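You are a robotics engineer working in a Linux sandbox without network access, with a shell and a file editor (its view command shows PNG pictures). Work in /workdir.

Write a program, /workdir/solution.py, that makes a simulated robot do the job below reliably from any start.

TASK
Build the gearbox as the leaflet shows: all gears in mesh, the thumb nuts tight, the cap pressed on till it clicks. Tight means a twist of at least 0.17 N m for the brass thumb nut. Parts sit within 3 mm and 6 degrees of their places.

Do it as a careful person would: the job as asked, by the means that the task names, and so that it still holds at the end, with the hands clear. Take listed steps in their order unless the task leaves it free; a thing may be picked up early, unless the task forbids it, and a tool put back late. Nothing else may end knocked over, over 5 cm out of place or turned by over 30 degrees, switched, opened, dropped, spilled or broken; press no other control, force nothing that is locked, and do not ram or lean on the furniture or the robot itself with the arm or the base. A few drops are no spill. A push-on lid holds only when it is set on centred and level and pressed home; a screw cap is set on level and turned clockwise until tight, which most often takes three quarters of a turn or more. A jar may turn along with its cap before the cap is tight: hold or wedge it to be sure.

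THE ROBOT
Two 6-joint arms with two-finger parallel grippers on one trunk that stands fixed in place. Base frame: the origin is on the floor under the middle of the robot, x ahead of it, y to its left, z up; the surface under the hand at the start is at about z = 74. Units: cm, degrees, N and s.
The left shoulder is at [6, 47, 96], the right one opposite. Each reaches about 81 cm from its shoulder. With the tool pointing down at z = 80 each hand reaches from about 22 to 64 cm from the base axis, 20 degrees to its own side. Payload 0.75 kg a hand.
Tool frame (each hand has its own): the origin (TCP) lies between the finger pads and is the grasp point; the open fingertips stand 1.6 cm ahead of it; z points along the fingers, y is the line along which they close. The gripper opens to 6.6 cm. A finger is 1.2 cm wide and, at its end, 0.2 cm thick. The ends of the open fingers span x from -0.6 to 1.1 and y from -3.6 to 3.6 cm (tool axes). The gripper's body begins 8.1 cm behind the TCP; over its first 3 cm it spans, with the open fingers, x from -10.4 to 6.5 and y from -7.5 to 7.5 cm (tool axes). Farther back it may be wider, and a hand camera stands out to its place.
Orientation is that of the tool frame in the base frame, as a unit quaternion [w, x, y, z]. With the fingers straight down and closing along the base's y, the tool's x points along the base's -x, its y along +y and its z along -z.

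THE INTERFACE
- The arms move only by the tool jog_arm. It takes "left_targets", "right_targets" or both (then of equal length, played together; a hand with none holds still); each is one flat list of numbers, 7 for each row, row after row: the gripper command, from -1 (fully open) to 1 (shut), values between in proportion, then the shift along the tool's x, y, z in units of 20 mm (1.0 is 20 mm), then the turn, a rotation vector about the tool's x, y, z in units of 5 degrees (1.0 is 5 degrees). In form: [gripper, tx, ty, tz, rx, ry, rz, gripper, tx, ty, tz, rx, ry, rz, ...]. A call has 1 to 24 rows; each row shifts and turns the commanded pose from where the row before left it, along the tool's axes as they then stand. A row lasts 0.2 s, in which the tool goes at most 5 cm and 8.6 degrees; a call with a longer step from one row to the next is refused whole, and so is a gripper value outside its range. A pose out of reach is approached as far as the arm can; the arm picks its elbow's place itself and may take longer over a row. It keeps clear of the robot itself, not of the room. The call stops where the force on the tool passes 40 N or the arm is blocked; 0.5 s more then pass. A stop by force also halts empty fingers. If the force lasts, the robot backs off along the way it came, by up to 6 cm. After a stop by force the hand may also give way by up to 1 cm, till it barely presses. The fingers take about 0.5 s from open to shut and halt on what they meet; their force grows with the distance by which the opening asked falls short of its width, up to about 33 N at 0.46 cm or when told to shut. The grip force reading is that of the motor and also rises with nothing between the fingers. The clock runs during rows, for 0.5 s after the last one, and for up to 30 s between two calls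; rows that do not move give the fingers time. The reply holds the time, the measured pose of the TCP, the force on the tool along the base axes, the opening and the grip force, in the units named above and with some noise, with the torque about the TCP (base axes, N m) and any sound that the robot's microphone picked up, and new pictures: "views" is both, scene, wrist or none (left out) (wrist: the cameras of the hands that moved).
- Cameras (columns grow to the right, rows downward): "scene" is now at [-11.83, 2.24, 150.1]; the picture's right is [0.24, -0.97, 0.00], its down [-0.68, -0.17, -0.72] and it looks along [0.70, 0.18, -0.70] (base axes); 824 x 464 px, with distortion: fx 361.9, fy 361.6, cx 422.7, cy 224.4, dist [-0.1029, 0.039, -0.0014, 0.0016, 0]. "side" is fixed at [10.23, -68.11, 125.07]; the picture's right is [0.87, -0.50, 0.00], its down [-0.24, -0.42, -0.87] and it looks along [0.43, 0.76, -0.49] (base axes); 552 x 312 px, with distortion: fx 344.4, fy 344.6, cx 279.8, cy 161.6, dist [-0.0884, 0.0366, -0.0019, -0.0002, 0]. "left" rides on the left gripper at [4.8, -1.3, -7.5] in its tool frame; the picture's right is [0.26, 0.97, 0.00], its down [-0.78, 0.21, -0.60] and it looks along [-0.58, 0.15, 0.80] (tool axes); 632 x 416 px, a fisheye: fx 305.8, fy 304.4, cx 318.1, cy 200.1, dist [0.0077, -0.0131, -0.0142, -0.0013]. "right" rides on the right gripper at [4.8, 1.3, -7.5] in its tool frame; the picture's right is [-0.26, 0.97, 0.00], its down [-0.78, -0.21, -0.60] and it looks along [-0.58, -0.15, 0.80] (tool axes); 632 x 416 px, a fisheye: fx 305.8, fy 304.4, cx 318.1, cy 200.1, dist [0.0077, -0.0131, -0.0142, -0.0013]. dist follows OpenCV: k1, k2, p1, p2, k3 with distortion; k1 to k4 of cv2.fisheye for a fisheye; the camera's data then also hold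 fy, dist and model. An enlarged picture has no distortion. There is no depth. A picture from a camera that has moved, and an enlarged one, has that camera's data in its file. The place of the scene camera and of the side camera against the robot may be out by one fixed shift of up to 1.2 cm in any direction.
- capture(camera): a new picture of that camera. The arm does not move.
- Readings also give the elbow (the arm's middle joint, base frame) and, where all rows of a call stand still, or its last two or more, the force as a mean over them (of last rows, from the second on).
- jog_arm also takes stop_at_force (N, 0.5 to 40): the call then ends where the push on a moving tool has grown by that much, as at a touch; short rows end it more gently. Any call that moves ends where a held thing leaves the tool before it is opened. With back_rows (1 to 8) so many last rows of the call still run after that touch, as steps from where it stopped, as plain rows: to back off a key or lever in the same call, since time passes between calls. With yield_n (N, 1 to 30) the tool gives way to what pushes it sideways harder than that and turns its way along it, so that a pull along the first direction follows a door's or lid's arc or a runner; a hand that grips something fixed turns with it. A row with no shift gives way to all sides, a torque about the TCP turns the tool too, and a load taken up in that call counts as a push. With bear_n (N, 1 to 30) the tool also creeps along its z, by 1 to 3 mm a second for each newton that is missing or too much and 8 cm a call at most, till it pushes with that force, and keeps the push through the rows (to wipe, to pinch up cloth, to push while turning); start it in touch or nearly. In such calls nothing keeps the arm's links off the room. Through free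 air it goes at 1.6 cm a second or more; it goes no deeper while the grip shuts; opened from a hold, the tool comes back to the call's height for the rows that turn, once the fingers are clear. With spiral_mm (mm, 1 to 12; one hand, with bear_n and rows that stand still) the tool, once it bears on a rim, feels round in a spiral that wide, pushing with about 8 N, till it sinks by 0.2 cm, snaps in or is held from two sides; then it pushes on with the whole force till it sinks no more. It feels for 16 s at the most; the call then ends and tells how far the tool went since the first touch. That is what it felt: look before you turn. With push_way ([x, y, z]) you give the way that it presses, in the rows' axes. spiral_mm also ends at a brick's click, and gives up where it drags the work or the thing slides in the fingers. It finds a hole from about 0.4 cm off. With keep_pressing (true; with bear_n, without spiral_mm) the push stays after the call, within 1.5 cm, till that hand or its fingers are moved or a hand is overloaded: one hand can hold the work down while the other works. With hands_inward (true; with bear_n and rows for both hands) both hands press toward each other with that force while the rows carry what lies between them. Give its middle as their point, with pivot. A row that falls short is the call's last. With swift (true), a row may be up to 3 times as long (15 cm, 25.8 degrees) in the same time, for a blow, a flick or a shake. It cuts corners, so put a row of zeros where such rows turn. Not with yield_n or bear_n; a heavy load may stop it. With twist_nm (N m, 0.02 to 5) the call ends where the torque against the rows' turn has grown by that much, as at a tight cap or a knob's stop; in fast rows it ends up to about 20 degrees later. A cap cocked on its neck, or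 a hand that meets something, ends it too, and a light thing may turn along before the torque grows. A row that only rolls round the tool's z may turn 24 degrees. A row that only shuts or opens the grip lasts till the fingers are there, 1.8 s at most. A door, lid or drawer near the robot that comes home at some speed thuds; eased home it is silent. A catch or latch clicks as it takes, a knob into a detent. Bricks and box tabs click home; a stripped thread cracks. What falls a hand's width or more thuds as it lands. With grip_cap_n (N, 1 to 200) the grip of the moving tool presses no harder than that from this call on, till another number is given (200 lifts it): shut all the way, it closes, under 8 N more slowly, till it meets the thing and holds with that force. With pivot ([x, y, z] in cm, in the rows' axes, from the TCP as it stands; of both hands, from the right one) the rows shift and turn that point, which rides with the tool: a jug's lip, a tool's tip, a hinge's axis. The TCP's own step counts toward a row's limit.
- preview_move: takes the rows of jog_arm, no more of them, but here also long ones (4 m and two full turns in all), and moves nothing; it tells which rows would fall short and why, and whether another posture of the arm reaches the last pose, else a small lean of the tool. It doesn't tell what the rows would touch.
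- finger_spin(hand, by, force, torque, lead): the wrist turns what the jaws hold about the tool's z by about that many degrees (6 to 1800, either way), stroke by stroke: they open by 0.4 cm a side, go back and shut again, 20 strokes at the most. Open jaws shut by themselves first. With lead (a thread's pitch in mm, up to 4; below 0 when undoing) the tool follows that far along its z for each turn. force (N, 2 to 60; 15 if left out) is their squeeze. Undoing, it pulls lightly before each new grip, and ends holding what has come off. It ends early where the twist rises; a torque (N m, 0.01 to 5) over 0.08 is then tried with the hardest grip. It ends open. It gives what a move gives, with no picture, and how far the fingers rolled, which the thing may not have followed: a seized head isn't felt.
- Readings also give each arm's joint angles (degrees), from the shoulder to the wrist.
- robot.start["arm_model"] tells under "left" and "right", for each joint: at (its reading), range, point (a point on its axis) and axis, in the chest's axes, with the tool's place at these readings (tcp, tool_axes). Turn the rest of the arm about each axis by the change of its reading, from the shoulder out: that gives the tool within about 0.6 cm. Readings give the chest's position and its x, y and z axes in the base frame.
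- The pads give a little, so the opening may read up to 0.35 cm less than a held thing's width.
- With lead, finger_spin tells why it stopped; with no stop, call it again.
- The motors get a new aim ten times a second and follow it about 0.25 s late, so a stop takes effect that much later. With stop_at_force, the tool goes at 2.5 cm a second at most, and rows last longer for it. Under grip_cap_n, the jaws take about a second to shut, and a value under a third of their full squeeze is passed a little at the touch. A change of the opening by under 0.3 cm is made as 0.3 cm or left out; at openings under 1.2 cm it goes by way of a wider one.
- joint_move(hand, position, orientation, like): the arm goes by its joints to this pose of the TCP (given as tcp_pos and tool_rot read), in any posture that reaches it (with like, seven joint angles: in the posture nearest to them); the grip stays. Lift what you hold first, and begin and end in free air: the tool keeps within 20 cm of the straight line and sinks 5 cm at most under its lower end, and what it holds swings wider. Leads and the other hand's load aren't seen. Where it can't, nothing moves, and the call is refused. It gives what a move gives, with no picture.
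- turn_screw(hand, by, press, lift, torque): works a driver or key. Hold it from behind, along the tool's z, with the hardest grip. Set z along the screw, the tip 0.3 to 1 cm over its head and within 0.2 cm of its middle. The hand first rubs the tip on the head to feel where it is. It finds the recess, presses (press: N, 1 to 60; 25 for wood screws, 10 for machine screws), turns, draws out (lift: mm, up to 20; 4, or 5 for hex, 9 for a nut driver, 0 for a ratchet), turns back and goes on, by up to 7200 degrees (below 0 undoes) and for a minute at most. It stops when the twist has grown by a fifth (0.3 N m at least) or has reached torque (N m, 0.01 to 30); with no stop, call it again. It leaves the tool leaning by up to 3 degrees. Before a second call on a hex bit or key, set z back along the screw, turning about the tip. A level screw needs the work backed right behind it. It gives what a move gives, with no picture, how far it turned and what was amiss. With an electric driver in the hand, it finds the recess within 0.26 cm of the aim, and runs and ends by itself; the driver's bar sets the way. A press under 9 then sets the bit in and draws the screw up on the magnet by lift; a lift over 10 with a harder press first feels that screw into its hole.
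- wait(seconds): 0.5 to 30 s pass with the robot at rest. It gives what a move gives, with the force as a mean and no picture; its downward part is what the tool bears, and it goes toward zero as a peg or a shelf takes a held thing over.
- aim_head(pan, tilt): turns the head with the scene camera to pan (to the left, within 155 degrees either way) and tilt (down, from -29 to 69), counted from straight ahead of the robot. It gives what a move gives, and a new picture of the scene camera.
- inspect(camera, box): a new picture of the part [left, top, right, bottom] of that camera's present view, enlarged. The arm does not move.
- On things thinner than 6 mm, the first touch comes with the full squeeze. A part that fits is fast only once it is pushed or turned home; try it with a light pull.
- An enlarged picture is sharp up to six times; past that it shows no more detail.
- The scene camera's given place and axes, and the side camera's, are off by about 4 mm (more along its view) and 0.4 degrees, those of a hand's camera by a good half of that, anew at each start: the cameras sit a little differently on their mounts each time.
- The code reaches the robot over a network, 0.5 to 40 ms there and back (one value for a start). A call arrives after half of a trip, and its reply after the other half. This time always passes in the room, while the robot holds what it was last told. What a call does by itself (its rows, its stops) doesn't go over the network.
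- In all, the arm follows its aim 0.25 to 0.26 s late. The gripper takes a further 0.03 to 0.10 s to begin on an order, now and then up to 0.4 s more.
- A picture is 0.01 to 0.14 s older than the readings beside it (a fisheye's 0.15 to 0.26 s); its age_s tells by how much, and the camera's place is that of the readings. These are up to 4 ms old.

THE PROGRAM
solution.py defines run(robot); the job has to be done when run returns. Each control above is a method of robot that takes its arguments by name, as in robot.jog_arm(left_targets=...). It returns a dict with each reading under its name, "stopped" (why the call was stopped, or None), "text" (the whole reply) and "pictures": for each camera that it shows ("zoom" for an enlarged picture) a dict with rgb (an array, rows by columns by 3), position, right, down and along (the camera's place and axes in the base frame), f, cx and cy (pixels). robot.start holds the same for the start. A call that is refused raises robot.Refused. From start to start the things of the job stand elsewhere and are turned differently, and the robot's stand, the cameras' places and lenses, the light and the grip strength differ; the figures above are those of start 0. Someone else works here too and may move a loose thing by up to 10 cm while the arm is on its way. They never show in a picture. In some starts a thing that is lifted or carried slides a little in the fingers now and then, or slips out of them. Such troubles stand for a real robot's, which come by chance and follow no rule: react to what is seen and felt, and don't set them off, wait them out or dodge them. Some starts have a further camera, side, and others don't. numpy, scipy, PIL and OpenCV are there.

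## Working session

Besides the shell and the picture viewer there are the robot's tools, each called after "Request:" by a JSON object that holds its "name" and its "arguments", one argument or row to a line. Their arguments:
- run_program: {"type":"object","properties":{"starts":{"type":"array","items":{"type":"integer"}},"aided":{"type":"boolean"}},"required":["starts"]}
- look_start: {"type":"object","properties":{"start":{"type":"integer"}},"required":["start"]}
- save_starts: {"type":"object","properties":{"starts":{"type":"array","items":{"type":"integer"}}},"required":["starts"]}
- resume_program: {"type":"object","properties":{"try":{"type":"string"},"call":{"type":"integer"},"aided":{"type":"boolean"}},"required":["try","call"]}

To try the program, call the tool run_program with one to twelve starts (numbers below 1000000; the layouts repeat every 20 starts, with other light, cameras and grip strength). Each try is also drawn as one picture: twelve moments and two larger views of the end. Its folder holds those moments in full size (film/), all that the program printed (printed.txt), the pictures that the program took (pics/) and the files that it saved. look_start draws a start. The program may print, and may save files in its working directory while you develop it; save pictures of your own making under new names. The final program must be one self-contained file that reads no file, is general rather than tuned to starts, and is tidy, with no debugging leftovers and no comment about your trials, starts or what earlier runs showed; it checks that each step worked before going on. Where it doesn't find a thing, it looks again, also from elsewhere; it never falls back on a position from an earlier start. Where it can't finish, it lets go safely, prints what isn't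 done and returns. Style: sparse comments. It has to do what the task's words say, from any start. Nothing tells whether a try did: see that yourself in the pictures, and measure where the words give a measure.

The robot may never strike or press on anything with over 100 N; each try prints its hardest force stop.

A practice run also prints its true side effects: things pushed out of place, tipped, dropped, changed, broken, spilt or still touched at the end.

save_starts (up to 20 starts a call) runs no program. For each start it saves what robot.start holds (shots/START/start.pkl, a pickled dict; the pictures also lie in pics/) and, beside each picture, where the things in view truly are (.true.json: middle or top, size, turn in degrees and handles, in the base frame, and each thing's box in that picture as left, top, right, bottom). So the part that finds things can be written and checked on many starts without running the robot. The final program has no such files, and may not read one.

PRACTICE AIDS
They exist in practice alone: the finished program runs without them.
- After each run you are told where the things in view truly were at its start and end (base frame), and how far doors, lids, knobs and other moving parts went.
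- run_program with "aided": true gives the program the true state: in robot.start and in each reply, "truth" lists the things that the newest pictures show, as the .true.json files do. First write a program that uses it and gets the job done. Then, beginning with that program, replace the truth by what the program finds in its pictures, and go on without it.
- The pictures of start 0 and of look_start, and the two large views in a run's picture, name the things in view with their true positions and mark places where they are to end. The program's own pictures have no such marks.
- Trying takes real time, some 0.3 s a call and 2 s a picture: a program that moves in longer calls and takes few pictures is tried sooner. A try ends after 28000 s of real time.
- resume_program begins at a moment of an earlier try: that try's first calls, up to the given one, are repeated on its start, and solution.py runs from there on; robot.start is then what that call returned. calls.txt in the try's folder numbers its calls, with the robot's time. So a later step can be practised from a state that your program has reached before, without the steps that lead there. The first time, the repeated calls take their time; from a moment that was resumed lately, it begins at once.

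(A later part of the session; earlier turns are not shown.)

```bash
cd /workdir && ls && cat mk0.sh && wc -l src/*.py && cat body.py && echo ------ && cat body_fresh.py && echo ------ && cat dbg.py
```

```text
__pycache__
arm0.py
bak
body.py
body1.py
body_fresh.py
data
dbg.py
dev.py
ed.py
kin.py
lg.sh
mk0.sh
mon.txt
mont.py
pics
runs
shapes_p.py
shots
solution.py
src
st1.py
st10.py
st2.py
st3.py
st4.py
st5.py
st6.py
st7.py
st8.py
st9.py
start0
t1.py
t10.py
t11.py
t12.py
t13.py
t14.py
t15.py
t16.py
t17.py
t18.py
t19.py
t2.py
t20.py
t21.py
t22.py
t23.py
t24.py
t25.py
t26.py
t27.py
t3.py
t30.py
t31.py
t4.py
t5.py
t6.py
t7.py
t8.py
t9.py
v
cat src/*.py dbg.py body.py > solution.py
  193 src/a_geom.py
  105 src/b_parts.py
  179 src/c_view.py
  300 src/d_arm.py
  100 src/e_table.py
   68 src/f_rig.py
  436 src/g_bench.py
  546 src/h_job.py
 1927 total
_run=run
def peek(job,tag):
    job.robot.capture(camera='scene')
    t=[t for t in DBG['truth'] if t['name']=='shaft cap']; b=[t for t in DBG['truth'] if t['name']=='gearbox base']
    log('   PEEK',tag,*([t[0]['centre'],t[0]['tilt']] if t else []),*([b[0]['centre'],b[0]['yaw']] if b else []))
def run(robot):
    robot=Spy(robot)
    t=robot.start['t']; f={359:'044_start165/cp_0330',481:'044_start175/cp_0433',409:'044_start180/cp_0379',1292:'043_start180/cp_1057'}[round(t)]
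    job=restore(Job,robot,'/workdir/runs/%s_cap.pkl'%f)
    cap,=job.of_kind('cap'); way=yaw_of(job.of_kind('crank')[0].T)
    for k in range(2):
        try:
            if k: log('RESET'); job.ease_over(way+180)
            job.straighten(); robot.wait(seconds=8); peek(job,'rest')
        except Setback as e: log('SETBACK',e); job.withdraw()
------
_run=run
def final(robot):
    robot.aim_head(pan=0,tilt=55)
    for t in DBG['truth'] or []: log('  END',t['name'],t['centre'],t['yaw'],'tilt',t['tilt'],t['foot_top_z'])
def run(robot):
    robot=Spy(robot)
    if robot.start['t']<1:
        try: _run(robot)
        except Exception:
            import traceback; log('CRASH',traceback.format_exc()); print('CRASH',traceback.format_exc()[-200:])
        return final(robot)
------

import pickle, os, time
np.set_printoptions(suppress=True,linewidth=200,precision=2)
DBG=dict(n=0,calls=0,t=0,truth=None)
def log(*a):
    with open('log.txt','a') as f: print('%d %.0f'%(DBG['calls'],DBG['t']),*[round(float(x),2) if isinstance(x,(float,np.floating)) else x for x in a],file=f)
def snap(name,v,parts,T,others=()):
    DBG['n']+=1; im=v.rgb[:,:,::-1].copy()
    P,D=v.visible(parts,T,others)
    if len(P):
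        uv,n=v.normals(P,D,T); m,st=v.nearest_edges(uv,n,2)
        for (u,w),a,b in zip(uv,m,st): cv2.circle(im,(int(u*16),int(w*16)),16,(0,255,0) if abs(a)<1 and b>.4 else (255,0,255),-1,cv2.LINE_AA,4)
    os.makedirs('s',exist_ok=True); f='s/%04d_%s'%(DBG['calls'],name); cv2.imwrite(f+'.jpg',im)
    pickle.dump((dict(rgb=cv2.imencode('.png',v.rgb)[1],f=v.f,centre=v.centre,T=v.T,masked=np.packbits(v.masked>0)),T),open(f+'.pk','wb'))
class Spy:
    def __init__(s,r): s.r=r; s.start=r.start; s.Refused=r.Refused
    def __getattr__(s,k):
        if k.startswith('__') or k=='r': raise AttributeError(k)
        def call(**kw):
            out=getattr(s.r,k)(**kw); DBG['calls']+=1; DBG['t']=out.get('t',DBG['t'])
            if out.get('truth'): DBG['truth']=out['truth']
            if out.get('stopped'): log('  STOPPED',k,out['stopped'])
            if 'out of reach' in out.get('text',''): log('  SHORT',[l for l in out['text'].split('\n') if 'out of reach' in l])
            if k in('finger_spin',): log('  TEXT',[l for l in out['text'].split('\n') if not l.startswith(('left_','right_','chest','head','t:','stops so'))])
            else:
                odd=[l for l in out.get('text','').split('\n') if not l.startswith(('left','right','chest','head','t:','stopped','stops so')) and l.strip()]
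                if odd and k not in('inspect','aim_head','preview_move'): log('  TEXT',odd)
            return out
        return call
def truth(*names):
    for t in DBG['truth'] or []:
        if any(n in t['name'].split() for n in names) and (33<t['centre'][0]<48 and abs(t['centre'][1])<20 or 'base' in names): log('  TRUE',t['name'],t['centre'],t['yaw'],'tilt',t['tilt'],t['foot_top_z'])
def checkpoint(job,name):
    r=job.robot; job.robot=None; ch=job.__dict__.pop('chart',None)
    for a in job.arms: a.robot=None
    def plain(o): return (type(o).__name__,o.__dict__)
    state=dict(job={k:v for k,v in job.__dict__.items() if k not in('arms','rig','busy','loose','fitted','load','pending','errand','shunned')},
        arms=[{k:v for k,v in a.__dict__.items() if k not in('chain','partner')} for a in job.arms],chains=[a.chain.__dict__ for a in job.arms],
        rig=(job.rig.state,job.rig.covariance),busy=job.busy and job.arms.index(job.busy),
        loose=[(p.kind,p.T) for p in job.loose],fitted=[(p.kind,p.T) for p in job.fitted],calls=DBG['calls'],
        chart=ch and (ch.view.rgb,ch.view.f,ch.view.centre,ch.view.T,ch.table))
    with suppress(Exception): pickle.dump(state,open('cp_%04d_%s.pkl'%(DBG['calls'],name),'wb'))
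    job.robot=r; job.chart=ch
    for a in job.arms: a.robot=r
def restore(cls,robot,f):
    st=pickle.load(open(f,'rb')); job=cls.__new__(cls); job.__dict__.update(st['job']); job.robot=robot; job.arms=[]; job.load=job.pending=job.errand=None; job.shunned=[]
    for d,c in zip(st['arms'],st['chains']):
        a=Arm.__new__(Arm); a.__dict__.update(d); a.robot=robot; a.chain=Chain.__new__(Chain); a.chain.__dict__.update(c); job.arms.append(a); a.clicks=0; a.chain.hand_of_roll=-1.0
    job.arms[0].partner,job.arms[1].partner=job.arms[::-1]; job.seat=None
    job.rig=Rig(job.arms,np.eye(4)); job.rig.state,job.rig.covariance=st['rig']; job.busy=None if st['busy'] is None else job.arms[st['busy']]
    job.loose=[Part(*p) for p in st['loose']]; job.fitted=[Part(*p) for p in st['fitted']]; DBG['calls']=st['calls']
    if st['chart']: job.chart=Chart(View(*st['chart'][:4]),st['chart'][4])
    return job
```

```bash
cd /workdir && cat src/h_job.py
```

```text
# The seat's height on the base; over it, where a part meets its guide, counts as entered, is let go and counts as home;
# how far it may stray on the way down; the opening and the height on the part for pressing it home.
Fitting = namedtuple('Fitting', 'seat entry entered release home stray press_gap press_height')
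FITTINGS = dict(bearing=Fitting(1.33, 1.42, 1.1, 0.55, 0.17, 0.5, 1.25, 0.7),
                ring=Fitting(1.2, 2.5, 0.6, 0, 0.17, 0.6, 0.0, 1.19),
                planet=Fitting(1.3, 1.15, 0.45, 0, 0.23, 0.27, 1.2, 2.3),
                sun=Fitting(1.3, 1.25, 0.45, 0, 0.23, 0.25, 0.0, 7.2),
                cover=Fitting(2.5, 2.95, 1.6, 0, 0.17, 0.6, 3.0, 2.2),
                nut=Fitting(4.7, 1.15, 0.85, 0.55, 0.3, 0.27, 0, 0),
                crank=Fitting(6.7, 1.05, 0.45, 0, 0.3, 0.5, 1.8, 0.95),
                cap=Fitting(7.7, 0.8, 0.55, 0.3, 0.05, 0.45, 0.7, 1.3))
FOOTPRINT = [np.c_[box(*limits), np.zeros(4)] for limits in ((-7.1, 7.1, -7.1, 7.1), (-10.1, -7, -2, 2))]
STEPS = ['bearing'] * 4 + ['ring'] + ['planet'] * 3 + ['sun', 'cover'] + ['nut'] * 3 + ['crank', 'cap']
PUSH_FITS = ('bearing', 'cap')
TIGHT, PITCH, NUT_GAP = 0.17, 0.1, 3.05


def leading_corner(T):
    """The point of the fingertips that touches first when the tool comes down at the pose T."""
    return PINCH - 0.5 * X * np.clip(T[2, 0] / 0.09, -1, 1)


def sweep(arm, stud, stroke):
    """Points around the space that a hand over `stud` takes up while it rolls between the two angles of `stroke`."""
    motor = polar(13.5, arm.azimuth(stud) - np.linspace(stroke[0] - 22, stroke[1] + 22, 30))
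    rings = [(circle(r, n=48), z) for r, z in ((5, 4), (7, 6), (10, 8), (10, 10.5), (10, 13), (9, 16), (9, 19), (9, 23))]
    return stud + np.array([np.r_[p, z] for ring, z in rings + [(motor, z) for z in (10, 13, 16, 19)] for p in ring])


class Job(Bench):
    """The steps of the leaflet."""
    phase, clicks, station = 30, 0, None

    @property
    def heard(self):
        return sum(arm.clicks for arm in self.arms)

    def swept(self, station):
        return [np.vstack([apply(self.rig.base, outline), apply(station, outline)]) for outline in FOOTPRINT]

    def in_the_way(self, station):
        areas = self.swept(station)
        return [part for part in self.loose if min(outside(area, part.points).min() for area in areas) < 1.2]

    def choose_station(self, anew):
        """A place for the base between the arms, where every stud can be reached from straight above."""
        base, fixed, options = self.rig.base, np.vstack([self.strip, self.clutter]), []
        front = self.chart.cells[self.top][:, 0].min()
        for place in [base[:3, 3]] + [(x, y, self.table) for x in range(32, 46) for y in range(-12, 13)]:
            station = pose(place, base[:3, :3])
            studs = np.min([arm.distance(apply(station, np.c_[STUDS, np.zeros(3)])) for arm in self.arms], 0)
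            cost = 0.5 * effort(studs + 7).sum() + max(studs.max() - 56, 0) ** 2 + min(3 * max(abs(place[1]) - 2, 0), 15)
            shift = norm(station[:3, 3] - base[:3, 3])
            if anew and shift < 2:
                continue
            far = [arm.distance(station[:3, 3]) for arm in self.arms]
            for part in self.loose:
                direct = min(effort(max(d, arm.distance(part.place))) for d, arm in zip(far, self.arms))
                cost += 0.4 * min(direct, 2.5 + effort(min(far)))
            cost += 10 * max(0.8 - min(outside(area, fixed).min() for area in self.swept(station)), 0)
            cost += sum(1.2 + 0.5 * part.shape.radius for part in self.in_the_way(station)) + 3 * max(front + 6 - place[0], 0)
            options.append((cost + 0.08 * shift + 3.0 * (shift > 0), station))
        log('station', [(round(c, 1), T[:2, 3].round(1).tolist()) for c, T in sorted(options, key=cheapest)[:3]])  #dbg
        return min(options, key=cheapest)[1]

    def drag(self, station):
        """Tows the base by the post that leads the way or by the sun's shaft, or part of the way by its tab."""
        base, near, others = self.rig.base, self.obstacles(), self.surroundings()
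        way = station[:3, 3] - base[:3, 3]
        handles = [(pose(np.r_[p, 2.2], yaw=a), 1.29, 1.0) for p in STUDS for a in range(0, 360, 15)]
        handles += [(pose((-9.6, 0, 1.8), yaw=a), 0.85, min(1, 4 / norm(way))) for a in (90, -90)]
        handles += [(sun.T @ grip, WIDTHS['sun'], 1.0) for sun in self.of_kind('sun') for grip in turns(pose(4.6 * Z), 0)]
        options = []
        for grip, width, share in handles:
            lever = base[:3, :3] @ grip[:3, 3]
            skew = abs(np.cross(lever, way)[2]) / norm(way) / 4 + (lever @ way < -norm(way))
            for arm in self.arms:
                for lean in LEANS + (35, 40):
                    hand = hand_on(grip @ pose(lean / 60 * X), lean)
                    cost = skew + 0.4 * (lean / 20) ** 2 + self.strain(arm, base @ hand, width + 1.3, near)
                    if cost < 30:
                        cost += self.strain(arm, pose(share * way) @ base @ hand, width + 1.0, others)
                        options.append((cost, arm, hand, width, min(share, 7 / norm(way)) if lean > 14 else share))
        if not options:
            raise Setback('the base is out of reach')
        cost, arm, hand, width, share = min(options, key=cheapest)
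        log('DRAG', cost, arm.side, 'lean', tilt_of(-hand), 'width', width, way)  #dbg
        self.use(arm)
        arm.grip = 1 - (width + 1.3) / 3.3
        self.travel(arm, pose(5.5 * Z) @ base @ hand)
        self.see_base(arm)
        self.take(arm, self.rig.base @ hand, width)
        held, goal = inv(arm.tool) @ self.rig.base, pose(share * way) @ arm.tool
        self.rig.loosen(0.5, 5)
        try:
            arm.move(goal, pace=1.0)
            for _ in range(2):
                arm.shift((apply(goal, PINCH) - apply(arm.tool, PINCH)) * (1, 1, 0), 2)
        finally:
            self.rig.state[30:32] = (arm.tool @ held)[:2, 3]
        self.release(arm)
        self.see_base(arm)

    def place_base(self, anew=False):
        for _ in range(12):
            station = self.choose_station(anew)
            if norm(station[:3, 3] - self.rig.base[:3, 3]) < 0.1:
                self.station = station[:3, 3]
                return
            blockers = self.in_the_way(station)
            for part in sorted(blockers, key=lambda part: -part.shape.height):
                if not self.relay(part, station[:3, 3], self.swept(station)):
                    raise Setback(f'there is no place for the {part.kind}')
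            if not blockers:
                self.drag(station)
                anew = False
            self.survey()
        raise Setback('the base does not get within reach')

    def seats(self, kind):
        """The poses on the base that the next part of this kind may take."""
        places, yaw, period = [(0, 0)], 0, PERIODS[kind]
        if kind == 'bearing':
            places = PINS
        elif kind == 'planet':
            places, yaw = PINS[1:], 15 - 3 * yaw_of(self.of_kind('ring')[0].T)
        elif kind == 'sun':
            phases = [15 - yaw_of(planet.T) for planet in self.of_kind('planet')]
            yaw, period = phases[0] + np.mean([wrap(phase - phases[0], 30) for phase in phases]), 30
        elif kind == 'cover':
            yaw = 30
        elif kind == 'nut':
            places = STUDS
        elif kind in ('crank', 'cap'):
            sun = self.of_kind('sun')[0].T
            places, yaw, period = [apply(sun, 6.5 * Z)[:2]], yaw_of(sun) + self.phase, 60 if kind == 'crank' else 0
        vacant = [p for p in places if all(norm(part.place[:2] - p) > 1 for part in self.of_kind(kind))]
        return [T for p in vacant for T in turns(pose(np.r_[p, FITTINGS[kind].seat], yaw=yaw), period)]

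    def fetch(self, kind):
        """Picks up the next part of a kind and holds it over its seat. Gives the arm and that seat."""
        targets = [self.rig.base @ seat for seat in self.seats(kind)]
        for aim in HEAD_AIMS:
            if not any(part.kind == kind for part in self.loose):
                self.survey(aim=aim)
        parts = [part for part in self.loose if part.kind == kind]
        if not parts:
            raise Setback(f'no {kind} is to be seen')
        part = min(parts, key=lambda part: norm(part.place - self.rig.base[:3, 3]))
        goal = min(targets, key=lambda T: norm(T[:3, 3] - part.place))[:3, 3]
        for bound in (3.5, 7, 12, np.inf):
            plan = self.plan(part, targets)
            log('plan', kind, plan.cost)  #dbg
            if plan.cost < bound + 2 * (kind == 'ring') or bound == np.inf or not self.relay(part, goal):
                break
        if plan.cost > 15:
            raise Setback(f'the {kind} is out of reach')
        seat = inv(self.rig.base) @ plan.target
        self.pick(part, plan)
        clear = max(FITTINGS[kind].entry + 2.4, self.height() - seat[2, 3] + 1.5 if kind in ('ring', 'cover', 'crank') else 0)
        self.travel(plan.arm, pose(clear * Z) @ plan.target @ inv(plan.arm.held))
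        return plan.arm, seat

    def height(self):
        return max(T[2, 3] + shape.height for shape, T in self.assembly)

    def measure(self, view, part, extra=(), lifts=()):
        """Fits a part that is on the base, perhaps lifted or cocked, to the picture. Gives the share of its edges found."""
        base, period = self.rig.base, PERIODS[part.kind]
        others = [(shape, base @ T) for shape, T in self.assembly if T is not part.T] + list(extra)

        def best(guesses, *sigma):
            fits = [view.refine(alone(part.kind), T, sigma + (5 if period else 0.01,), others) for T in guesses]
            return max(fits, key=lambda fit: fit.support)

        raised = [base @ pose(lift * Z) @ part.T for lift in lifts or [0]]
        sways = [0.24 * heading(a) for a in range(0, 360, 60) if part.kind in ('crank', 'cap')]
        turned = [pose(yaw=a) for a in (np.linspace(-1, 1, 5) * min(0.4 * period, 12) if period else [0])]
        guesses = [T @ turn for T in raised for turn in turned] + [T @ pose(sway) for T in raised for sway in sways]
        play = 0.1 if sways else 0.05
        fit = best(guesses, play, play, 0.5 if lifts else 0.03, 30 * play, 30 * play)
        if lifts and fit.support < 0.5:
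            cocked = [pose(R=rot(tilt * heading(a))) for tilt in (3.5, 8, 16) for a in range(0, 360, 60)]
            other = best([T @ tilt for T in raised for tilt in cocked], 0.08, 0.08, 0.5, 4, 4)
            fit = other if other.support > fit.support + 0.04 else fit
        log(' measure', part.kind, fit.support, offset(inv(base @ part.T) @ fit.T))  #dbg
        snap('m' + part.kind, view, alone(part.kind), fit.T, others)  #dbg
        if fit.support > 0.3:
            part.T = inv(base) @ fit.T
        return fit.support

    def see_shaft(self):
        """Measures where the top of the sun's shaft is and, while it is bare, how its hexagon is turned."""
        sun, = self.of_kind('sun')
        self.revisit(Part('cap', pose(apply(sun.T, 6.4 * Z))))
        self.see_base(self.busy)
        T, shaft = self.rig.base @ sun.T, [(SHAFT, pose(-5.4 * Z))]
        cranks = [(crank.shape, self.rig.base @ crank.T) for crank in self.of_kind('crank')]
        view = self.busy.look(apply(T, 6.3 * Z), 2.0)
        guesses = [T @ pose(5.4 * Z, yaw=a) for a in ([0] if cranks else range(0, 60, 5))]
        fit = view.locate(shaft, guesses, 0.7, [0.1, 0.1, 0.03, 1, 1, 5], cranks, level=True, keep=6)
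        log(' shaft', fit.support, offset(inv(guesses[0]) @ fit.T))  #dbg
        snap('shaft', view, shaft, fit.T, cranks)  #dbg
        if fit.support > 0.3:
            top = inv(self.rig.base) @ fit.T
            sun.T = pose(np.r_[apply(top, Z)[:2], FITTINGS['sun'].seat], yaw=yaw_of(top))

    def aim(self, arm, seat):
        """Looks at the load and the base. Gives the load's seat and the tool's pose for it."""
        kind = self.load.kind
        self.in_hand(arm)
        load = [(self.load.shape, arm.tool @ arm.held)]
        view = self.see_base(arm, load)
        for mate in self.of_kind(dict(planet='ring', sun='planet').get(kind)):
            self.measure(view, mate, load)
        seat = min(self.seats(kind), key=lambda T: norm(difference(T, seat) * np.repeat([20, 1], 3)))
        goal = self.rig.base @ seat @ inv(arm.held)
        if tilt_of(inv(arm.tool) @ goal) > 12 and self.strain(arm, goal, arm.gap + 0.7, self.obstacles(self.load)) > 12:
            raise Setback(f'the {kind} has turned in the fingers')
        return seat, goal

    def draw_back(self, arm, height):
        """Lifts the load off the base. A push fit that brings the base along is set down again, and False is given."""
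        low = arm.tool
        arm.relax()
        arm.rise(height)
        try:
            if self.load.kind in PUSH_FITS:
                self.see_base(arm, [(self.load.shape, arm.tool @ arm.held)])
        except Setback:
            log(' STUCK')  #dbg
            arm.lower(low, arm.held[:3, 3], 6, 0.6, np.inf)
            return False
        return True

    def insert(self, arm, seat):
        """Lowers the load onto its seat, drawing back and aiming anew where it does not enter."""
        kind = self.load.kind
        fitting = FITTINGS[kind]
        for tried in range(7):
            above, stray = arm.tool, fitting.stray + 0.01 * tried
            seat, goal = self.aim(arm, seat)
            foot, entry = arm.held[:3, 3], fitting.entry * Z
            if kind == 'cover' and tried % 2 == 0:
                entry = entry + self.rig.base[:3, :2] @ self.of_kind('sun')[0].place[:2] * 0.7
            elif kind == 'planet':
                entry = entry - self.rig.base[:3, :2] @ seat[:2, 3] * 0.015
            arm.line_up(pose(entry) @ goal, foot, 0.05)
            arm.dip(pose(entry) @ goal, foot, 0.08, 0.25)
            force, stride = (9, 0.3) if fitting.release else (6, 0.4)
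            with suppress(Setback):
                arm.lower(pose(fitting.release * Z) @ goal, foot, force, stride, stray)
            if arm.over(goal, foot) < fitting.entered and (arm.beside(goal, foot) < stray or not fitting.release):
                return seat
            log(' NOT IN')  #dbg
            self.phase += 20 * (kind == 'crank')
            if not self.draw_back(arm, above[2, 3] - arm.tool[2, 3]):
                return seat
        raise Setback(f'the {kind} does not go in')

    def press(self, arm, part, seat, beyond):
        """Presses a part home with the fingertips."""
        fitting, turned = FITTINGS[part.kind], pose(R=arm.tool[:3, :3])
        corner = leading_corner(turned)
        goal = pose(apply(self.rig.base @ seat, fitting.press_height * Z)) @ turned @ pose(-corner)
        lift = part.place[2] - seat[2, 3]
        arm.open(fitting.press_gap)
        self.travel(arm, pose(max(lift + 2.5, 4.5 * (part.kind == 'cover')) * Z) @ goal)
        arm.line_up(pose(lift * Z) @ goal, corner, 0.07)
        arm.dip(pose(lift * Z) @ goal, corner, 0.1, 0.05)
        with suppress(Setback):
            if arm.lower(pose(-beyond * Z) @ goal, corner, 27, 0.15, 0.28) < 0.15 and self.heard == self.clicks:
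                arm.push(goal, corner, 18)
        log(' pressed', (apply(arm.tool, corner) - apply(goal, corner)) * 10)  #dbg
        arm.relax()
        arm.rise(4.5)

    def check(self, arm, part, seat):
        """How far a part that has been let go stands above its seat; infinite if it is not there."""
        view, last = self.see_base(arm, [(part.shape, self.rig.base @ part.T)]), part.T
        part.T = seat.copy()
        support = self.measure(view, part, lifts=list(np.arange(0, FITTINGS[part.kind].entry + 0.2, 0.25)))
        truth(part.kind); log(' place', part.kind, part.place, tilt_of(part.T))  #dbg
        if support < 0.3:
            part.T = last
            return np.inf
        return part.place[2] - seat[2, 3]

    def way_in(self, helper, arm, stud):
        """How the free hand gets onto the ring: the cost, a pose outside, the pose there and the stroke left to the other."""
        options = []
        for spot in apply(self.rig.base, np.c_[repeated(polar(5.95, np.array([60, 80, 100, 120])), 3), np.full(12, 2.4)]):
            for way in helper.azimuth(spot) + np.arange(-75, 76, 15) if norm(spot - stud) > 6.5 else []:
                for lean, roll in product((30, 38, 46, 54), range(-150, 151, 30)):
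                    touch = pose(spot, tool_down(way, lean)) @ pose(yaw=roll)
                    touch = touch @ pose(-leading_corner(touch))
                    low = min(apply(touch, solid.corners)[:, 2].min() for solid in PALM) - self.table
                    back = pose(7 * Z + 5 * (spot - stud) / norm(spot - stud)) @ touch
                    options.append((max(3 - low, 0) ** 2 + lean / 40, back, touch))
        best = (np.inf, None, None, None)
        for length in (167, 143, 119, 95):
            stroke = (-160, length - 160) if arm.side == 'left' else (160 - length, 160)
            points = np.vstack([self.obstacles(), sweep(arm, stud, stroke)])
            for cost, back, touch in options:
                cost += (167 - length) / 70
                for T in (pose(0.5 * Z) @ touch, pose(2 * Z) @ touch, back):
                    cost += self.strain(helper, T, 0, points) if cost < best[0] else 0
                if cost < best[0]:
                    best = cost, back, touch, stroke
        return best

    def steady(self, helper, back, touch):
        """Holds the base down with the free hand."""
        helper.grip, corner = 1.0, leading_corner(touch)
        self.travel(helper, back)
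        helper.line_up(touch, corner, 0.12, 0.7)
        helper.dip(touch, corner, 0.15, 0)
        if helper.lower(pose(-0.6 * Z) @ touch, corner, 9, 0.3) < 0.1:
            raise Setback('the free hand missed the ring')

    def run_down(self, arm, stroke, due, level, twist):
        """Turns the nut stroke by stroke, gently toward the end, until it resists. Gives the turn that is still due."""
        while due > -720:
            arm.regrip(stroke[0], NUT_GAP)
            sunk = level - arm.tool[2, 3]
            if abs(arm.gap - WIDTHS['nut']) > 0.35 or sunk > 0.55:
                raise Setback('the fingers lost the nut')
            try:
                arm.jog(arm.roll_rows(stroke[1], 23.9 if due > 520 else 8), twist_nm=twist)
            except Setback as stop:
                if 'torque' not in str(stop):
                    raise
                return due - (arm.q[5] * arm.chain.hand_of_roll - stroke[0])
            due -= np.ptp(stroke)
            log(' stroke', due, arm.gap, arm.reply[arm.side + '_wrist_torque'][2], arm.tool[:3, 3], arm.reply[arm.partner.side + '_contact_force'])  #dbg
            if abs(sunk) > 0.15:
                arm.shift(np.clip(sunk, -0.25, 0.25) * Z)
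        return due

    def wring(self, arm):
        """Turns the nut on in small steps until it is well tight. Gives the twist that it bore."""
        idle, torques = np.mean([arm.creep(2) for _ in range(4)]), [0]
        arm.shut()
        for _ in range(15):
            torques.append(arm.creep(3) - idle)
            twist = np.mean(sorted(torques)[-2:])
            if twist > TIGHT + 0.08 or twist > max(TIGHT + 0.04, torques[-1] + 0.08):
                break
        log(' twist', idle, np.array(torques), arm.gap, arm.reply[arm.side + '_finger_force'], arm.tool[:3, 3], arm.reply[arm.partner.side + '_contact_force'])  #dbg
        gripped = abs(arm.gap - WIDTHS['nut']) < 0.35
        arm.open(NUT_GAP)
        if not gripped:
            raise Setback('the fingers lost the nut')
        return twist

    def access(self, nut, seat):
        """The cost, the hand that turns, the one that holds, the latter's two poses and the stroke."""
        stud, points, options = (self.rig.base @ seat)[:3, 3], self.obstacles(nut), []
        for arm, helper in (self.arms, self.arms[::-1]):
            cost = self.strain(arm, pose(stud + (0.7 + TIP) * Z, tool_down(arm.azimuth(stud))), NUT_GAP, points)
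            if cost < 10:
                more, *way = self.way_in(helper, arm, stud)
                options.append((cost + more, arm, helper, *way))
        return min(options, key=cheapest, default=[np.inf] * 6)

    def tighten(self, nut, seat):
        """Screws a nut home with one hand while the other holds the base."""
        cost, arm, helper, back, touch, stroke = self.access(nut, seat)
        if cost > 22:
            self.place_base(anew=True)
            raise Setback('the hands could not get at the nut')
        log('STEADY', cost, arm.side, stroke, apply(touch, PINCH), tilt_of(-touch), helper.chain.wrist(touch))  #dbg
        planned, lift = self.rig.base, max(nut.place[2] - seat[2, 3], 0)
        stud = (planned @ seat)[:3, 3]
        around = pose(stud + (max(lift + 0.2, 0.7) + TIP) * Z, tool_down(arm.azimuth(stud))) @ pose(-0.1 * X)
        self.use(arm)
        arm.grip = 1 - (NUT_GAP + 0.5) / 3.3
        self.travel(arm, pose(4.5 * Z) @ around)
        self.see_base(arm)
        moved = self.rig.base @ inv(planned)
        self.take(arm, moved @ around, WIDTHS['nut'], 1.6)
        arm.relax()
        arm.regrip(np.mean(stroke), NUT_GAP)
        self.steady(helper, moved @ back, moved @ touch)
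        pressing, due = helper.command, lift / PITCH * 360
        for tried in range(6):
            if tried or lift > 0.05:
                due = self.run_down(arm, stroke, due, (moved @ around)[2, 3], 0.09 + 0.015 * tried) - 45
            arm.open(NUT_GAP)
            if arm.tool[2, 3] - TIP < stud[2] + 0.45:
                arm.move(pose(0.5 * Z) @ arm.tool)
            helper.send([pressing])
            arm.jog(arm.roll_rows(np.mean(stroke) - 30))
            twist = self.wring(arm)
            if twist > TIGHT + 0.04 or due < -720:
                break
        helper.relax()
        helper.move(pose(1.5 * Z) @ helper.tool, moved @ back)
        self.travel(helper, self.rest_pose(helper))
        arm.rise(4.5)
        arm.jog(arm.roll_rows(0))
        if self.check(arm, nut, seat) > FITTINGS['nut'].home or twist < TIGHT + 0.04:
            raise Setback('the nut is not tight')
        print(f'nut tightened to {twist:.2f} N m')

    def revisit(self, part):
        """Brings a hand over a part that has been put on the base."""
        there = self.rig.base @ part.T
        plan = self.plan(Part(part.kind, there), [there])
        if plan.arm is None:
            raise Setback(f'the {part.kind} is out of reach')
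        self.use(plan.arm)
        plan.arm.grip = 1 - (plan.width + 1.3) / 3.3
        self.travel(plan.arm, pose(4.5 * Z) @ there @ plan.hand)
        return plan

    def deposit(self, arm, seat):
        self.clicks, self.seat, self.pending = self.heard, seat, Part(self.load.kind, seat)
        self.pending.origin = self.load.origin
        self.seat = self.insert(arm, seat)
        self.pending.T = inv(self.rig.base) @ arm.tool @ arm.held
        self.loose.remove(self.load)
        self.release(arm)

    def retake(self, part, plan):
        """Lifts a part that has not found its seat."""
        self.take(plan.arm, pose(0.2 * Z) @ self.rig.base @ part.T @ plan.hand, plan.width, 1.8)
        self.grasped(plan, Part(part.kind, self.rig.base @ part.T))
        self.load.origin = part.origin
        if not self.draw_back(plan.arm, FITTINGS[part.kind].entry + 2):
            self.release(plan.arm)
            raise Setback(f'the {part.kind} sticks')
        self.loose.append(self.load)

    def fit(self, kind):
        """Puts the next part of a kind on the base, unless one is there already, and brings it home."""
        entered, home = FITTINGS[kind].entered, FITTINGS[kind].home
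        if sum(part.kind == kind for part in self.loose + self.fitted) == COUNTS[kind]:
            self.pending = None
        if norm(self.rig.base[:3, 3] - self.station) > 6:
            self.place_base()
        if self.pending is None:
            if kind in ('cover', 'crank', 'cap'):
                self.see_shaft()
            self.deposit(*self.fetch(kind))
        else:
            plan = self.revisit(self.pending)
            if self.check(plan.arm, self.pending, self.seat) > entered + 0.25:
                self.retake(self.pending, plan)
                self.deposit(plan.arm, self.seat)
        arm, part, seat = self.busy, self.pending, self.seat
        lift = self.check(arm, part, seat)
        if lift > entered + 0.25:
            raise Setback(f'the {kind} is not on its seat')
        if kind == 'nut':
            self.tighten(part, seat)
        else:
            for beyond in (-0.05, 0, 0.1, 0.2, 0.3):
                if lift == np.inf or (self.heard > self.clicks if kind == 'cap' else lift < home):
                    break
                self.press(arm, part, seat, beyond)
                lift = self.check(arm, part, seat)
            if lift > home + 0.08 and not (kind == 'cap' and self.heard > self.clicks):
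                raise Setback(f'the {kind} does not go home')
        self.fitted.append(part)
        self.pending = None

    def ease_over(self, side):
        """Pushes the cap past the middle from that side with the shut fingers, whose taper eases it back as they rise."""
        frame, points = pose(FITTINGS['cap'].seat * Z, yaw=side), self.obstacles()
        hands = [(hand_on(pose((2.0, 0, 0.5), yaw=a), lean), lean) for a in (90, -90, 75, -75, 105, -105) for lean in LEANS]
        cost, arm, hand = min([(self.strain(arm, self.rig.base @ frame @ hand, 0, points) + (lean / 20) ** 2 + 4 * abs(hand[1, 1]),
                                arm, hand) for arm in self.arms for hand, lean in hands], key=cheapest)
        if cost > 20:
            raise Setback('the cap is out of reach')
        log('EASE', side, cost, arm.side, tilt_of(-hand))  #dbg
        self.use(arm)
        arm.grip = 1.0
        self.travel(arm, pose(4.5 * Z) @ self.rig.base @ frame @ hand)
        self.see_base(arm)
        frame = self.rig.base @ frame
        arm.line_up(frame @ hand, PINCH, 0.09, 1.3)
        arm.dip(frame @ hand, PINCH, 0.12, -0.05)
        for _ in range(12):
            out, _, up = apply(inv(frame) @ arm.tool, PINCH)
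            more = out + 0.48 * up - 1.42
            log('    ease', more, out, up)  #dbg
            if more < 0.04:
                break
            arm.shift(-min(0.6 * more + 0.03, 0.25) * frame[:3, 0])
        arm.move(pose(Z + 0.4 * frame[:3, 0]) @ arm.tool, pace=0.06)
        log('    left', apply(inv(frame) @ arm.tool, PINCH))  #dbg
        arm.rise(3.5)

    def straighten(self):
        """Sets the shaft upright where it has tipped over within its play."""
        cap, = self.of_kind('cap')
        self.revisit(cap)
        for tried in range(5):
            cap.T = pose(FITTINGS['cap'].seat * Z)
            if self.measure(self.see_base(self.busy), cap) < 0.4:
                raise Setback('the cap is not on its seat')
            truth('cap'); log(' lean', cap.place, norm(cap.place[:2]))  #dbg
            if norm(cap.place[:2]) < 0.15 + 0.015 * tried:
                return
            self.ease_over(bearing_of(cap.place))
        raise Setback('the shaft leans')

    def attempt(self, step, *arguments):
        """Does a step, and after a setback clears the hands, looks anew and tries again."""
        self.shunned = []
        for tried in range(8):
            try:
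                if tried:
                    self.withdraw()
                    if self.head_error is not None:
                        self.survey()
                return step(*arguments)
            except (Setback, self.robot.Refused, np.linalg.LinAlgError) as setback:
                print('setback:', setback)
                self.shunned += [self.errand] if self.errand else []
                log('SETBACK', setback)  #dbg
        raise Setback('it failed again and again')

    def build(self):
        self.attempt(self.start)
        self.attempt(self.place_base)
        checkpoint(self, 'base')  #dbg
        for kind in STEPS[len(self.fitted):]:
            self.attempt(self.fit, kind)
            checkpoint(self, kind)  #dbg
        self.attempt(self.straighten)


def run(robot):
    job = Job(robot)
    try:
        job.build()
        print('the gearbox is built')
    except Setback as setback:
        print(f'not done ({setback}):', ', '.join(STEPS[len(job.fitted):]))
    finally:
        with suppress(Setback, robot.Refused):
            job.withdraw()
```

```bash
cd /workdir && cat src/d_arm.py
```

```text
class Setback(Exception):
    """A step went wrong and has to be tried afresh."""


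def tool_down(yaw, lean=0.0):
    """The tool's axes with the camera looking along `yaw` and the fingers leaning that way."""
    return rot(Z * yaw) @ rot(-Y * lean) @ np.diag([-1.0, 1, -1])


def between(A, B, share):
    return pose(A[:3, 3] + share * (B[:3, 3] - A[:3, 3]), A[:3, :3] @ rot(share * rotvec(inv(A) @ B)))


class Chain:
    """The kinematics of one arm's six moving joints."""
    JOINTS = [0, 1, 3, 4, 5, 6]

    def __init__(self, model, chest):
        self.zero = np.array(model['at'])[self.JOINTS]
        self.range = np.array(model['range'])[self.JOINTS]
        self.points = np.array(model['point'])[self.JOINTS] + chest
        self.axes = np.array([a / np.linalg.norm(a) for a in np.array(model['axis'])[self.JOINTS]])
        self.tool = pose(np.array(model['tcp']) + chest, Rotation.from_matrix(np.array(model['tool_axes']).T).as_matrix())
        self.shoulder = self.points[1]
        self.length = norm(self.points[2] - self.points[1]) + norm(self.points[4] - self.points[2])
        self.hand = norm(self.tool[:3, 3] - self.points[4])
        self.hand_of_roll = np.sign(self.axes[5] @ self.tool[:3, 2])

    def forward(self, q):
        """The tool's pose, its Jacobian and the places of the joints."""
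        R, t, axes, points = np.eye(3), np.zeros(3), [], []
        for axis, point, angle in zip(self.axes, self.points, q - self.zero):
            axes.append(R @ axis)
            points.append(R @ point + t)
            R = R @ rot(axis * angle)
            t = points[-1] - R @ point
        T, axes, points = pose(t, R) @ self.tool, np.array(axes), np.array(points)
        return T, np.vstack([np.radians(np.cross(axes, T[:3, 3] - points)).T, axes.T]), points

    def inverse(self, goal, q):
        for _ in range(40):
            T, J, _ = self.forward(q)
            step = np.linalg.solve(J.T @ J + 1e-5 * np.eye(6), J.T @ difference(goal, T))
            q = q + step * min(1, 15 / (np.abs(step).max() + 1e-9))
            if np.abs(step).max() < 1e-3:
                break
        return q

    def stretch(self, T):
        """How far the wrist is from the shoulder with the tool at T."""
        return norm(T[:3, 3] - self.hand * T[:3, 2] - self.shoulder)

    def wrist(self, T):
        """Roughly how far the wrist is swivelled, bent and rolled with the tool at T."""
        d = T[:3, 3] - self.hand * T[:3, 2] - self.shoulder
        side = heading(bearing_of(d) + 90)
        forearm = rot(side * np.degrees(np.arccos(min(norm(d) / self.length, 1)))) @ d / norm(d)
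        hinge = np.cross(forearm, T[:3, 2])
        hinge /= norm(hinge) + 1e-9
        return np.degrees(np.arccos([hinge @ side, forearm @ T[:3, 2], hinge @ T[:3, 1]]))


class Arm:
    """One arm, steered in joint space against the slack that friction gives each joint."""
    STIFFNESS = np.array([3.75, 3.75, 5.4, 1.5, 1.5, 0.25])
    DRIFT = 0.04

    def __init__(self, robot, side):
        self.robot, self.side = robot, side
        self.chain = Chain(robot.start['arm_model'][side], np.array(robot.start['chest position']))
        self.error = np.zeros(15)
        self.slack = np.array([[-0.15, -1.5, -0.3, -0.25, -0.35, -0.25], [0.15, 0.4, 0.45, 0.25, 0.15, 0.25]])
        self.grip, self.held, self.partner, self.clicks = -1.0, None, None, 0
        self.read(robot.start)
        self.lens = robot.start['pictures'][side]
        self.mount = inv(self.told) @ camera_pose(self.lens)
        self.command = self.q.copy()
        self.sent = self.chain.forward(self.q)[0]

    def read(self, reply):
        self.reply = reply
        self.clicks += any(sound in reply.get('text', '') for sound in ('click', 'snap'))
        self.gap = reply[self.side + '_finger_gap']
        w, x, y, z = reply[self.side + '_tool_rot']
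        self.told = pose(reply[self.side + '_tcp_pos'], Rotation.from_quat([x, y, z, w]).as_matrix())
        q = np.array(reply[self.side + '_joint angles'])[Chain.JOINTS]
        T, J, _ = self.chain.forward(q)
        weight = np.repeat([100, 20], 3)
        self.q = q + np.linalg.lstsq(np.vstack([J * weight[:, None], 25 * np.eye(6)]),
                                     np.r_[difference(self.told, T) * weight, np.zeros(6)], rcond=None)[0]

    @property
    def tool(self):
        return pose(self.error[12:]) @ self.chain.forward(self.q + self.error[:6])[0]

    def camera(self, q, error):
        return pose(error[12:]) @ self.chain.forward(q + error[:6])[0] @ nudge(error[6:12]) @ self.mount

    def look(self, point, radius):
        """An enlarged picture of everything within `radius` of `point`."""
        self.send([self.command])
        T = self.camera(self.q, self.error)
        p = apply(inv(T), point)
        picture = enlarge(self.robot, self.side, self.lens, p / p[2], radius * norm(p) / p[2] ** 2)
        view = View(picture['rgb'], picture['f'], (picture['cx'], picture['cy']), T)
        view.cover(hand_solids(round(self.gap, 1))[:4], self.tool, 0.12)
        return view

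    def azimuth(self, p):
        return bearing_of(p - self.chain.shoulder)

    def distance(self, p):
        return np.linalg.norm(p[..., :2] - self.chain.shoulder[:2], axis=-1)

    def slope(self, p):
        """The way that the shoulder alone raises the point p, for each cm of height."""
        return Z + heading(self.azimuth(p)) * (self.chain.shoulder[2] - p[2]) / self.distance(p)

    def stretch(self, T):
        return self.chain.stretch(pose(-self.error[12:]) @ T)

    def open(self, gap):
        self.grip = float(np.clip(1 - gap / 3.3, -1, 1))
        self.send([self.command])

    def shut(self):
        self.grip = 1.0
        self.send([self.command] * 2)

    def joints_for(self, T, near):
        return self.chain.inverse(pose(-self.error[12:]) @ T, near + self.error[:6]) - self.error[:6]

    def jog(self, rows, **stops):
        """Plays rows. A stop makes the measured pose the commanded one, for both arms."""
        reply = self.robot.jog_arm(views='none', **{self.side + '_targets': np.ravel(rows).tolist()}, **stops)
        self.read(reply)
        if reply['stopped'] or 'out of reach' in reply['text']:
            for arm in [self, self.partner][:2 if reply['stopped'] else 1]:
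                arm.read(reply)
                arm.command, arm.sent = arm.q.copy(), arm.told
            raise Setback(reply['stopped'] or 'the arm fell short')

    def send(self, commands):
        rows = []
        for q in commands:
            goal, start = self.chain.forward(q)[0], self.sent
            d = offset(inv(start) @ goal)
            count = int(max(norm(d[:3]) / 4.9, norm(d[3:]) / 8.5)) + 1
            for k in range(count):
                T = between(start, goal, (k + 1) / count)
                rows.append(np.r_[self.grip, offset(inv(self.sent) @ T) / np.repeat([2, 5], 3)])
                self.sent = T
        self.command = np.array(commands[-1])
        for k in range(0, len(rows), 24):
            self.jog(rows[k:k + 24])

    def follow(self, path, gain=0.4):
        """Runs through joint targets, leading each joint by its slack, and learns that slack."""
        command, last, run, commands = self.command, self.q, np.zeros(6), []
        for q in path:
            step = np.where(np.abs(q - last) > 0.08, q - last, 0)
            run = np.where(step * run < 0, 0, run) + step
            command = np.where(step != 0, q + np.where(step > 0, self.slack[1], self.slack[0]), command)
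            last = last + step
            commands.append(command)
        self.send(commands)
        for side, sign in enumerate((-1, 1)):
            self.slack[side] += (run * sign > 0.2) * gain * (command - self.q - self.slack[side])

    def move(self, *goals, pace=3.5):
        path, q, start = [], self.q, self.tool
        for goal in goals:
            d = offset(inv(start) @ goal)
            count = int(max(norm(d[:3]) / pace, norm(d[3:]) / 7.5)) + 1
            for k in range(count):
                q = self.joints_for(between(start, goal, (k + 1) / count), q)
                path.append(q)
            start = goal
        self.follow(path)

    def shift(self, d, rows=1):
        goal = pose(d) @ self.sent
        self.send([self.chain.inverse(between(self.sent, goal, (k + 1) / rows), self.command) for k in range(rows)])

    def jump(self, T):
        q = self.joints_for(T, self.q)
        T = self.chain.forward(q)[0]
        x, y, z, w = Rotation.from_matrix(T[:3, :3]).as_quat()
        self.read(self.robot.joint_move(hand=self.side, position=T[:3, 3].tolist(), orientation=[w, x, y, z],
                                        like=np.insert(q, 2, 0).tolist()))
        self.command, self.sent = q, T

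    def give(self):
        """How far the tool yields upward to each newton."""
        return np.degrees(self.chain.forward(self.q)[1][2] ** 2 / self.STIFFNESS).sum() / 100

    def miss(self, point, target):
        """How far beside `target` the shoulder joint alone would lower `point` of the tool, and its height over it."""
        T, J, _ = self.chain.forward(self.q + self.error[:6])
        way = J[:3, 1] + np.cross(np.radians(J[3:, 1]), T[:3, :3] @ point)
        d = target - apply(self.tool, point)
        return d - way * d[2] / way[2], -d[2]

    def line_up(self, goal, point, tolerance, height=1.1):
        """Brings `point` of the tool to rest over the place that it has with the tool at `goal`."""
        target = apply(goal, point) - self.DRIFT * heading(self.azimuth(apply(goal, point)))
        slope = self.slope(target)
        hover = pose(height * slope) @ goal
        for _ in range(4):
            if self.miss(point, target)[1] < height + 0.8:
                self.move(pose(1.5 * Z) @ hover, pace=1.5)
            self.move(hover, pace=min(1.5, 15 * self.give()))
            for count in range(16):
                miss, over = self.miss(point, target)
                log('   line', miss[:2] * 10, round(over * 10, 1))  #dbg
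                if over < 0.06:
                    break
                if over > height + 0.6:
                    self.shift(miss - (over - height) * slope)
                elif norm(miss) < tolerance + 0.006 * count:
                    return
                else:
                    self.shift(miss * min(1, 0.5 + 0.04 / norm(miss)))
            height += 0.2
        raise Setback('the hand does not come to rest in line')

    def over(self, goal, point):
        return (apply(self.tool, point) - apply(goal, point))[2]

    def beside(self, goal, point):
        return norm((apply(self.tool, point) - apply(goal, point))[:2])

    def dip(self, goal, point, spare, beyond):
        """Lowers `point` to within `spare` of its height at `goal` by the shoulder alone, which keeps it in line."""
        middle, play = self.slack.mean(0), 0.2 * np.ptp(self.slack, axis=0)
        command = self.q + np.clip(self.command - self.q, middle - play, middle + play)
        command[1], drop = self.command[1], -self.chain.forward(self.q)[1][2, 1]
        for _ in range(5):
            over = self.over(goal, point)
            if over < spare:
                break
            most = self.q[1] + self.slack[1, 1] + (over + beyond) / drop + 1.0
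            step = min(max(over + beyond, 0.3) / drop, max(most - command[1], 0.1))
            rows = max(int(step * drop / self.give() / 9), 1)
            self.send([command + np.eye(6)[1] * step * (k + 1) / rows for k in range(rows)])
            command[1] += step
        log(' dip', (apply(self.tool, point) - apply(goal, point)) * 10)  #dbg
        return self.over(goal, point)

    def push(self, goal, point, force):
        """Shifts `point` toward its place at `goal`, with each joint wound up for a plumb push of `force` on top."""
        q = self.joints_for(pose(apply(goal, point) - apply(self.tool, point)) @ self.tool, self.q)
        share = np.clip((q - self.q) / 0.4, -1, 1)
        share[1] = 1
        torque = np.degrees(self.chain.forward(q)[1][2]) / 100 * force
        command = q + self.slack.mean(0) + np.ptp(self.slack, axis=0) / 2 * share - torque / self.STIFFNESS
        self.send(np.linspace(self.command, command, 3)[1:])

    def lower(self, goal, point, force, stride=0.6, stray=1.0):
        """Goes straight down to `goal` or to a click, pushing up to `force` on what resists. Gives how far short it ends."""
        push, step, short, clicks = 0.0, stride, self.over(goal, point), self.clicks
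        for _ in range(24):
            if short < 0.08 or self.beside(goal, point) > stray or self.clicks > clicks:
                break
            self.push(pose(max(short - step, -0.1) * Z) @ goal, point, push)
            before, short = short, self.over(goal, point)
            log('   lower', push, (apply(self.tool, point) - apply(goal, point)) * 10, self.reply[self.side + '_contact_force'])  #dbg
            step = stride if before - short > min(0.25, stride / 2) else 0.1
            if before - short < 0.1:
                if push >= force or self.reply[self.side + '_contact_force'][2] > 34:
                    break
                push = min(push + 3, force)
        return short

    def relax(self):
        self.send(np.linspace(self.command, self.q + self.slack.mean(0), 3)[1:])

    def rise(self, height):
        self.move(pose(1.2 * Z) @ self.tool, pose(height * Z) @ self.tool, pace=1.5)

    def roll_rows(self, angle, step=23.9):
        """Rows that turn the last joint alone to `angle`, clockwise as seen along the fingers."""
        turn = angle - self.command[5] * self.chain.hand_of_roll
        count = int(abs(turn) / step) + 1
        self.sent = self.sent @ pose(yaw=turn)
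        self.command = np.r_[self.command[:5], angle * self.chain.hand_of_roll]
        return [[self.grip, 0, 0, 0, 0, 0, turn / count / 5]] * count

    def regrip(self, angle, gap):
        """Opens, rolls to `angle` and shuts."""
        self.grip, still = 1 - gap / 3.3, [0] * 6
        self.jog([[self.grip] + still] + self.roll_rows(angle) + [[self.grip] + still, [1.0] + still])
        self.grip = 1.0

    def creep(self, turn):
        """Rolls on a little and gives the torque."""
        self.jog(self.roll_rows(self.command[5] * self.chain.hand_of_roll + turn))
        return self.reply[self.side + '_wrist_torque'][2]
```

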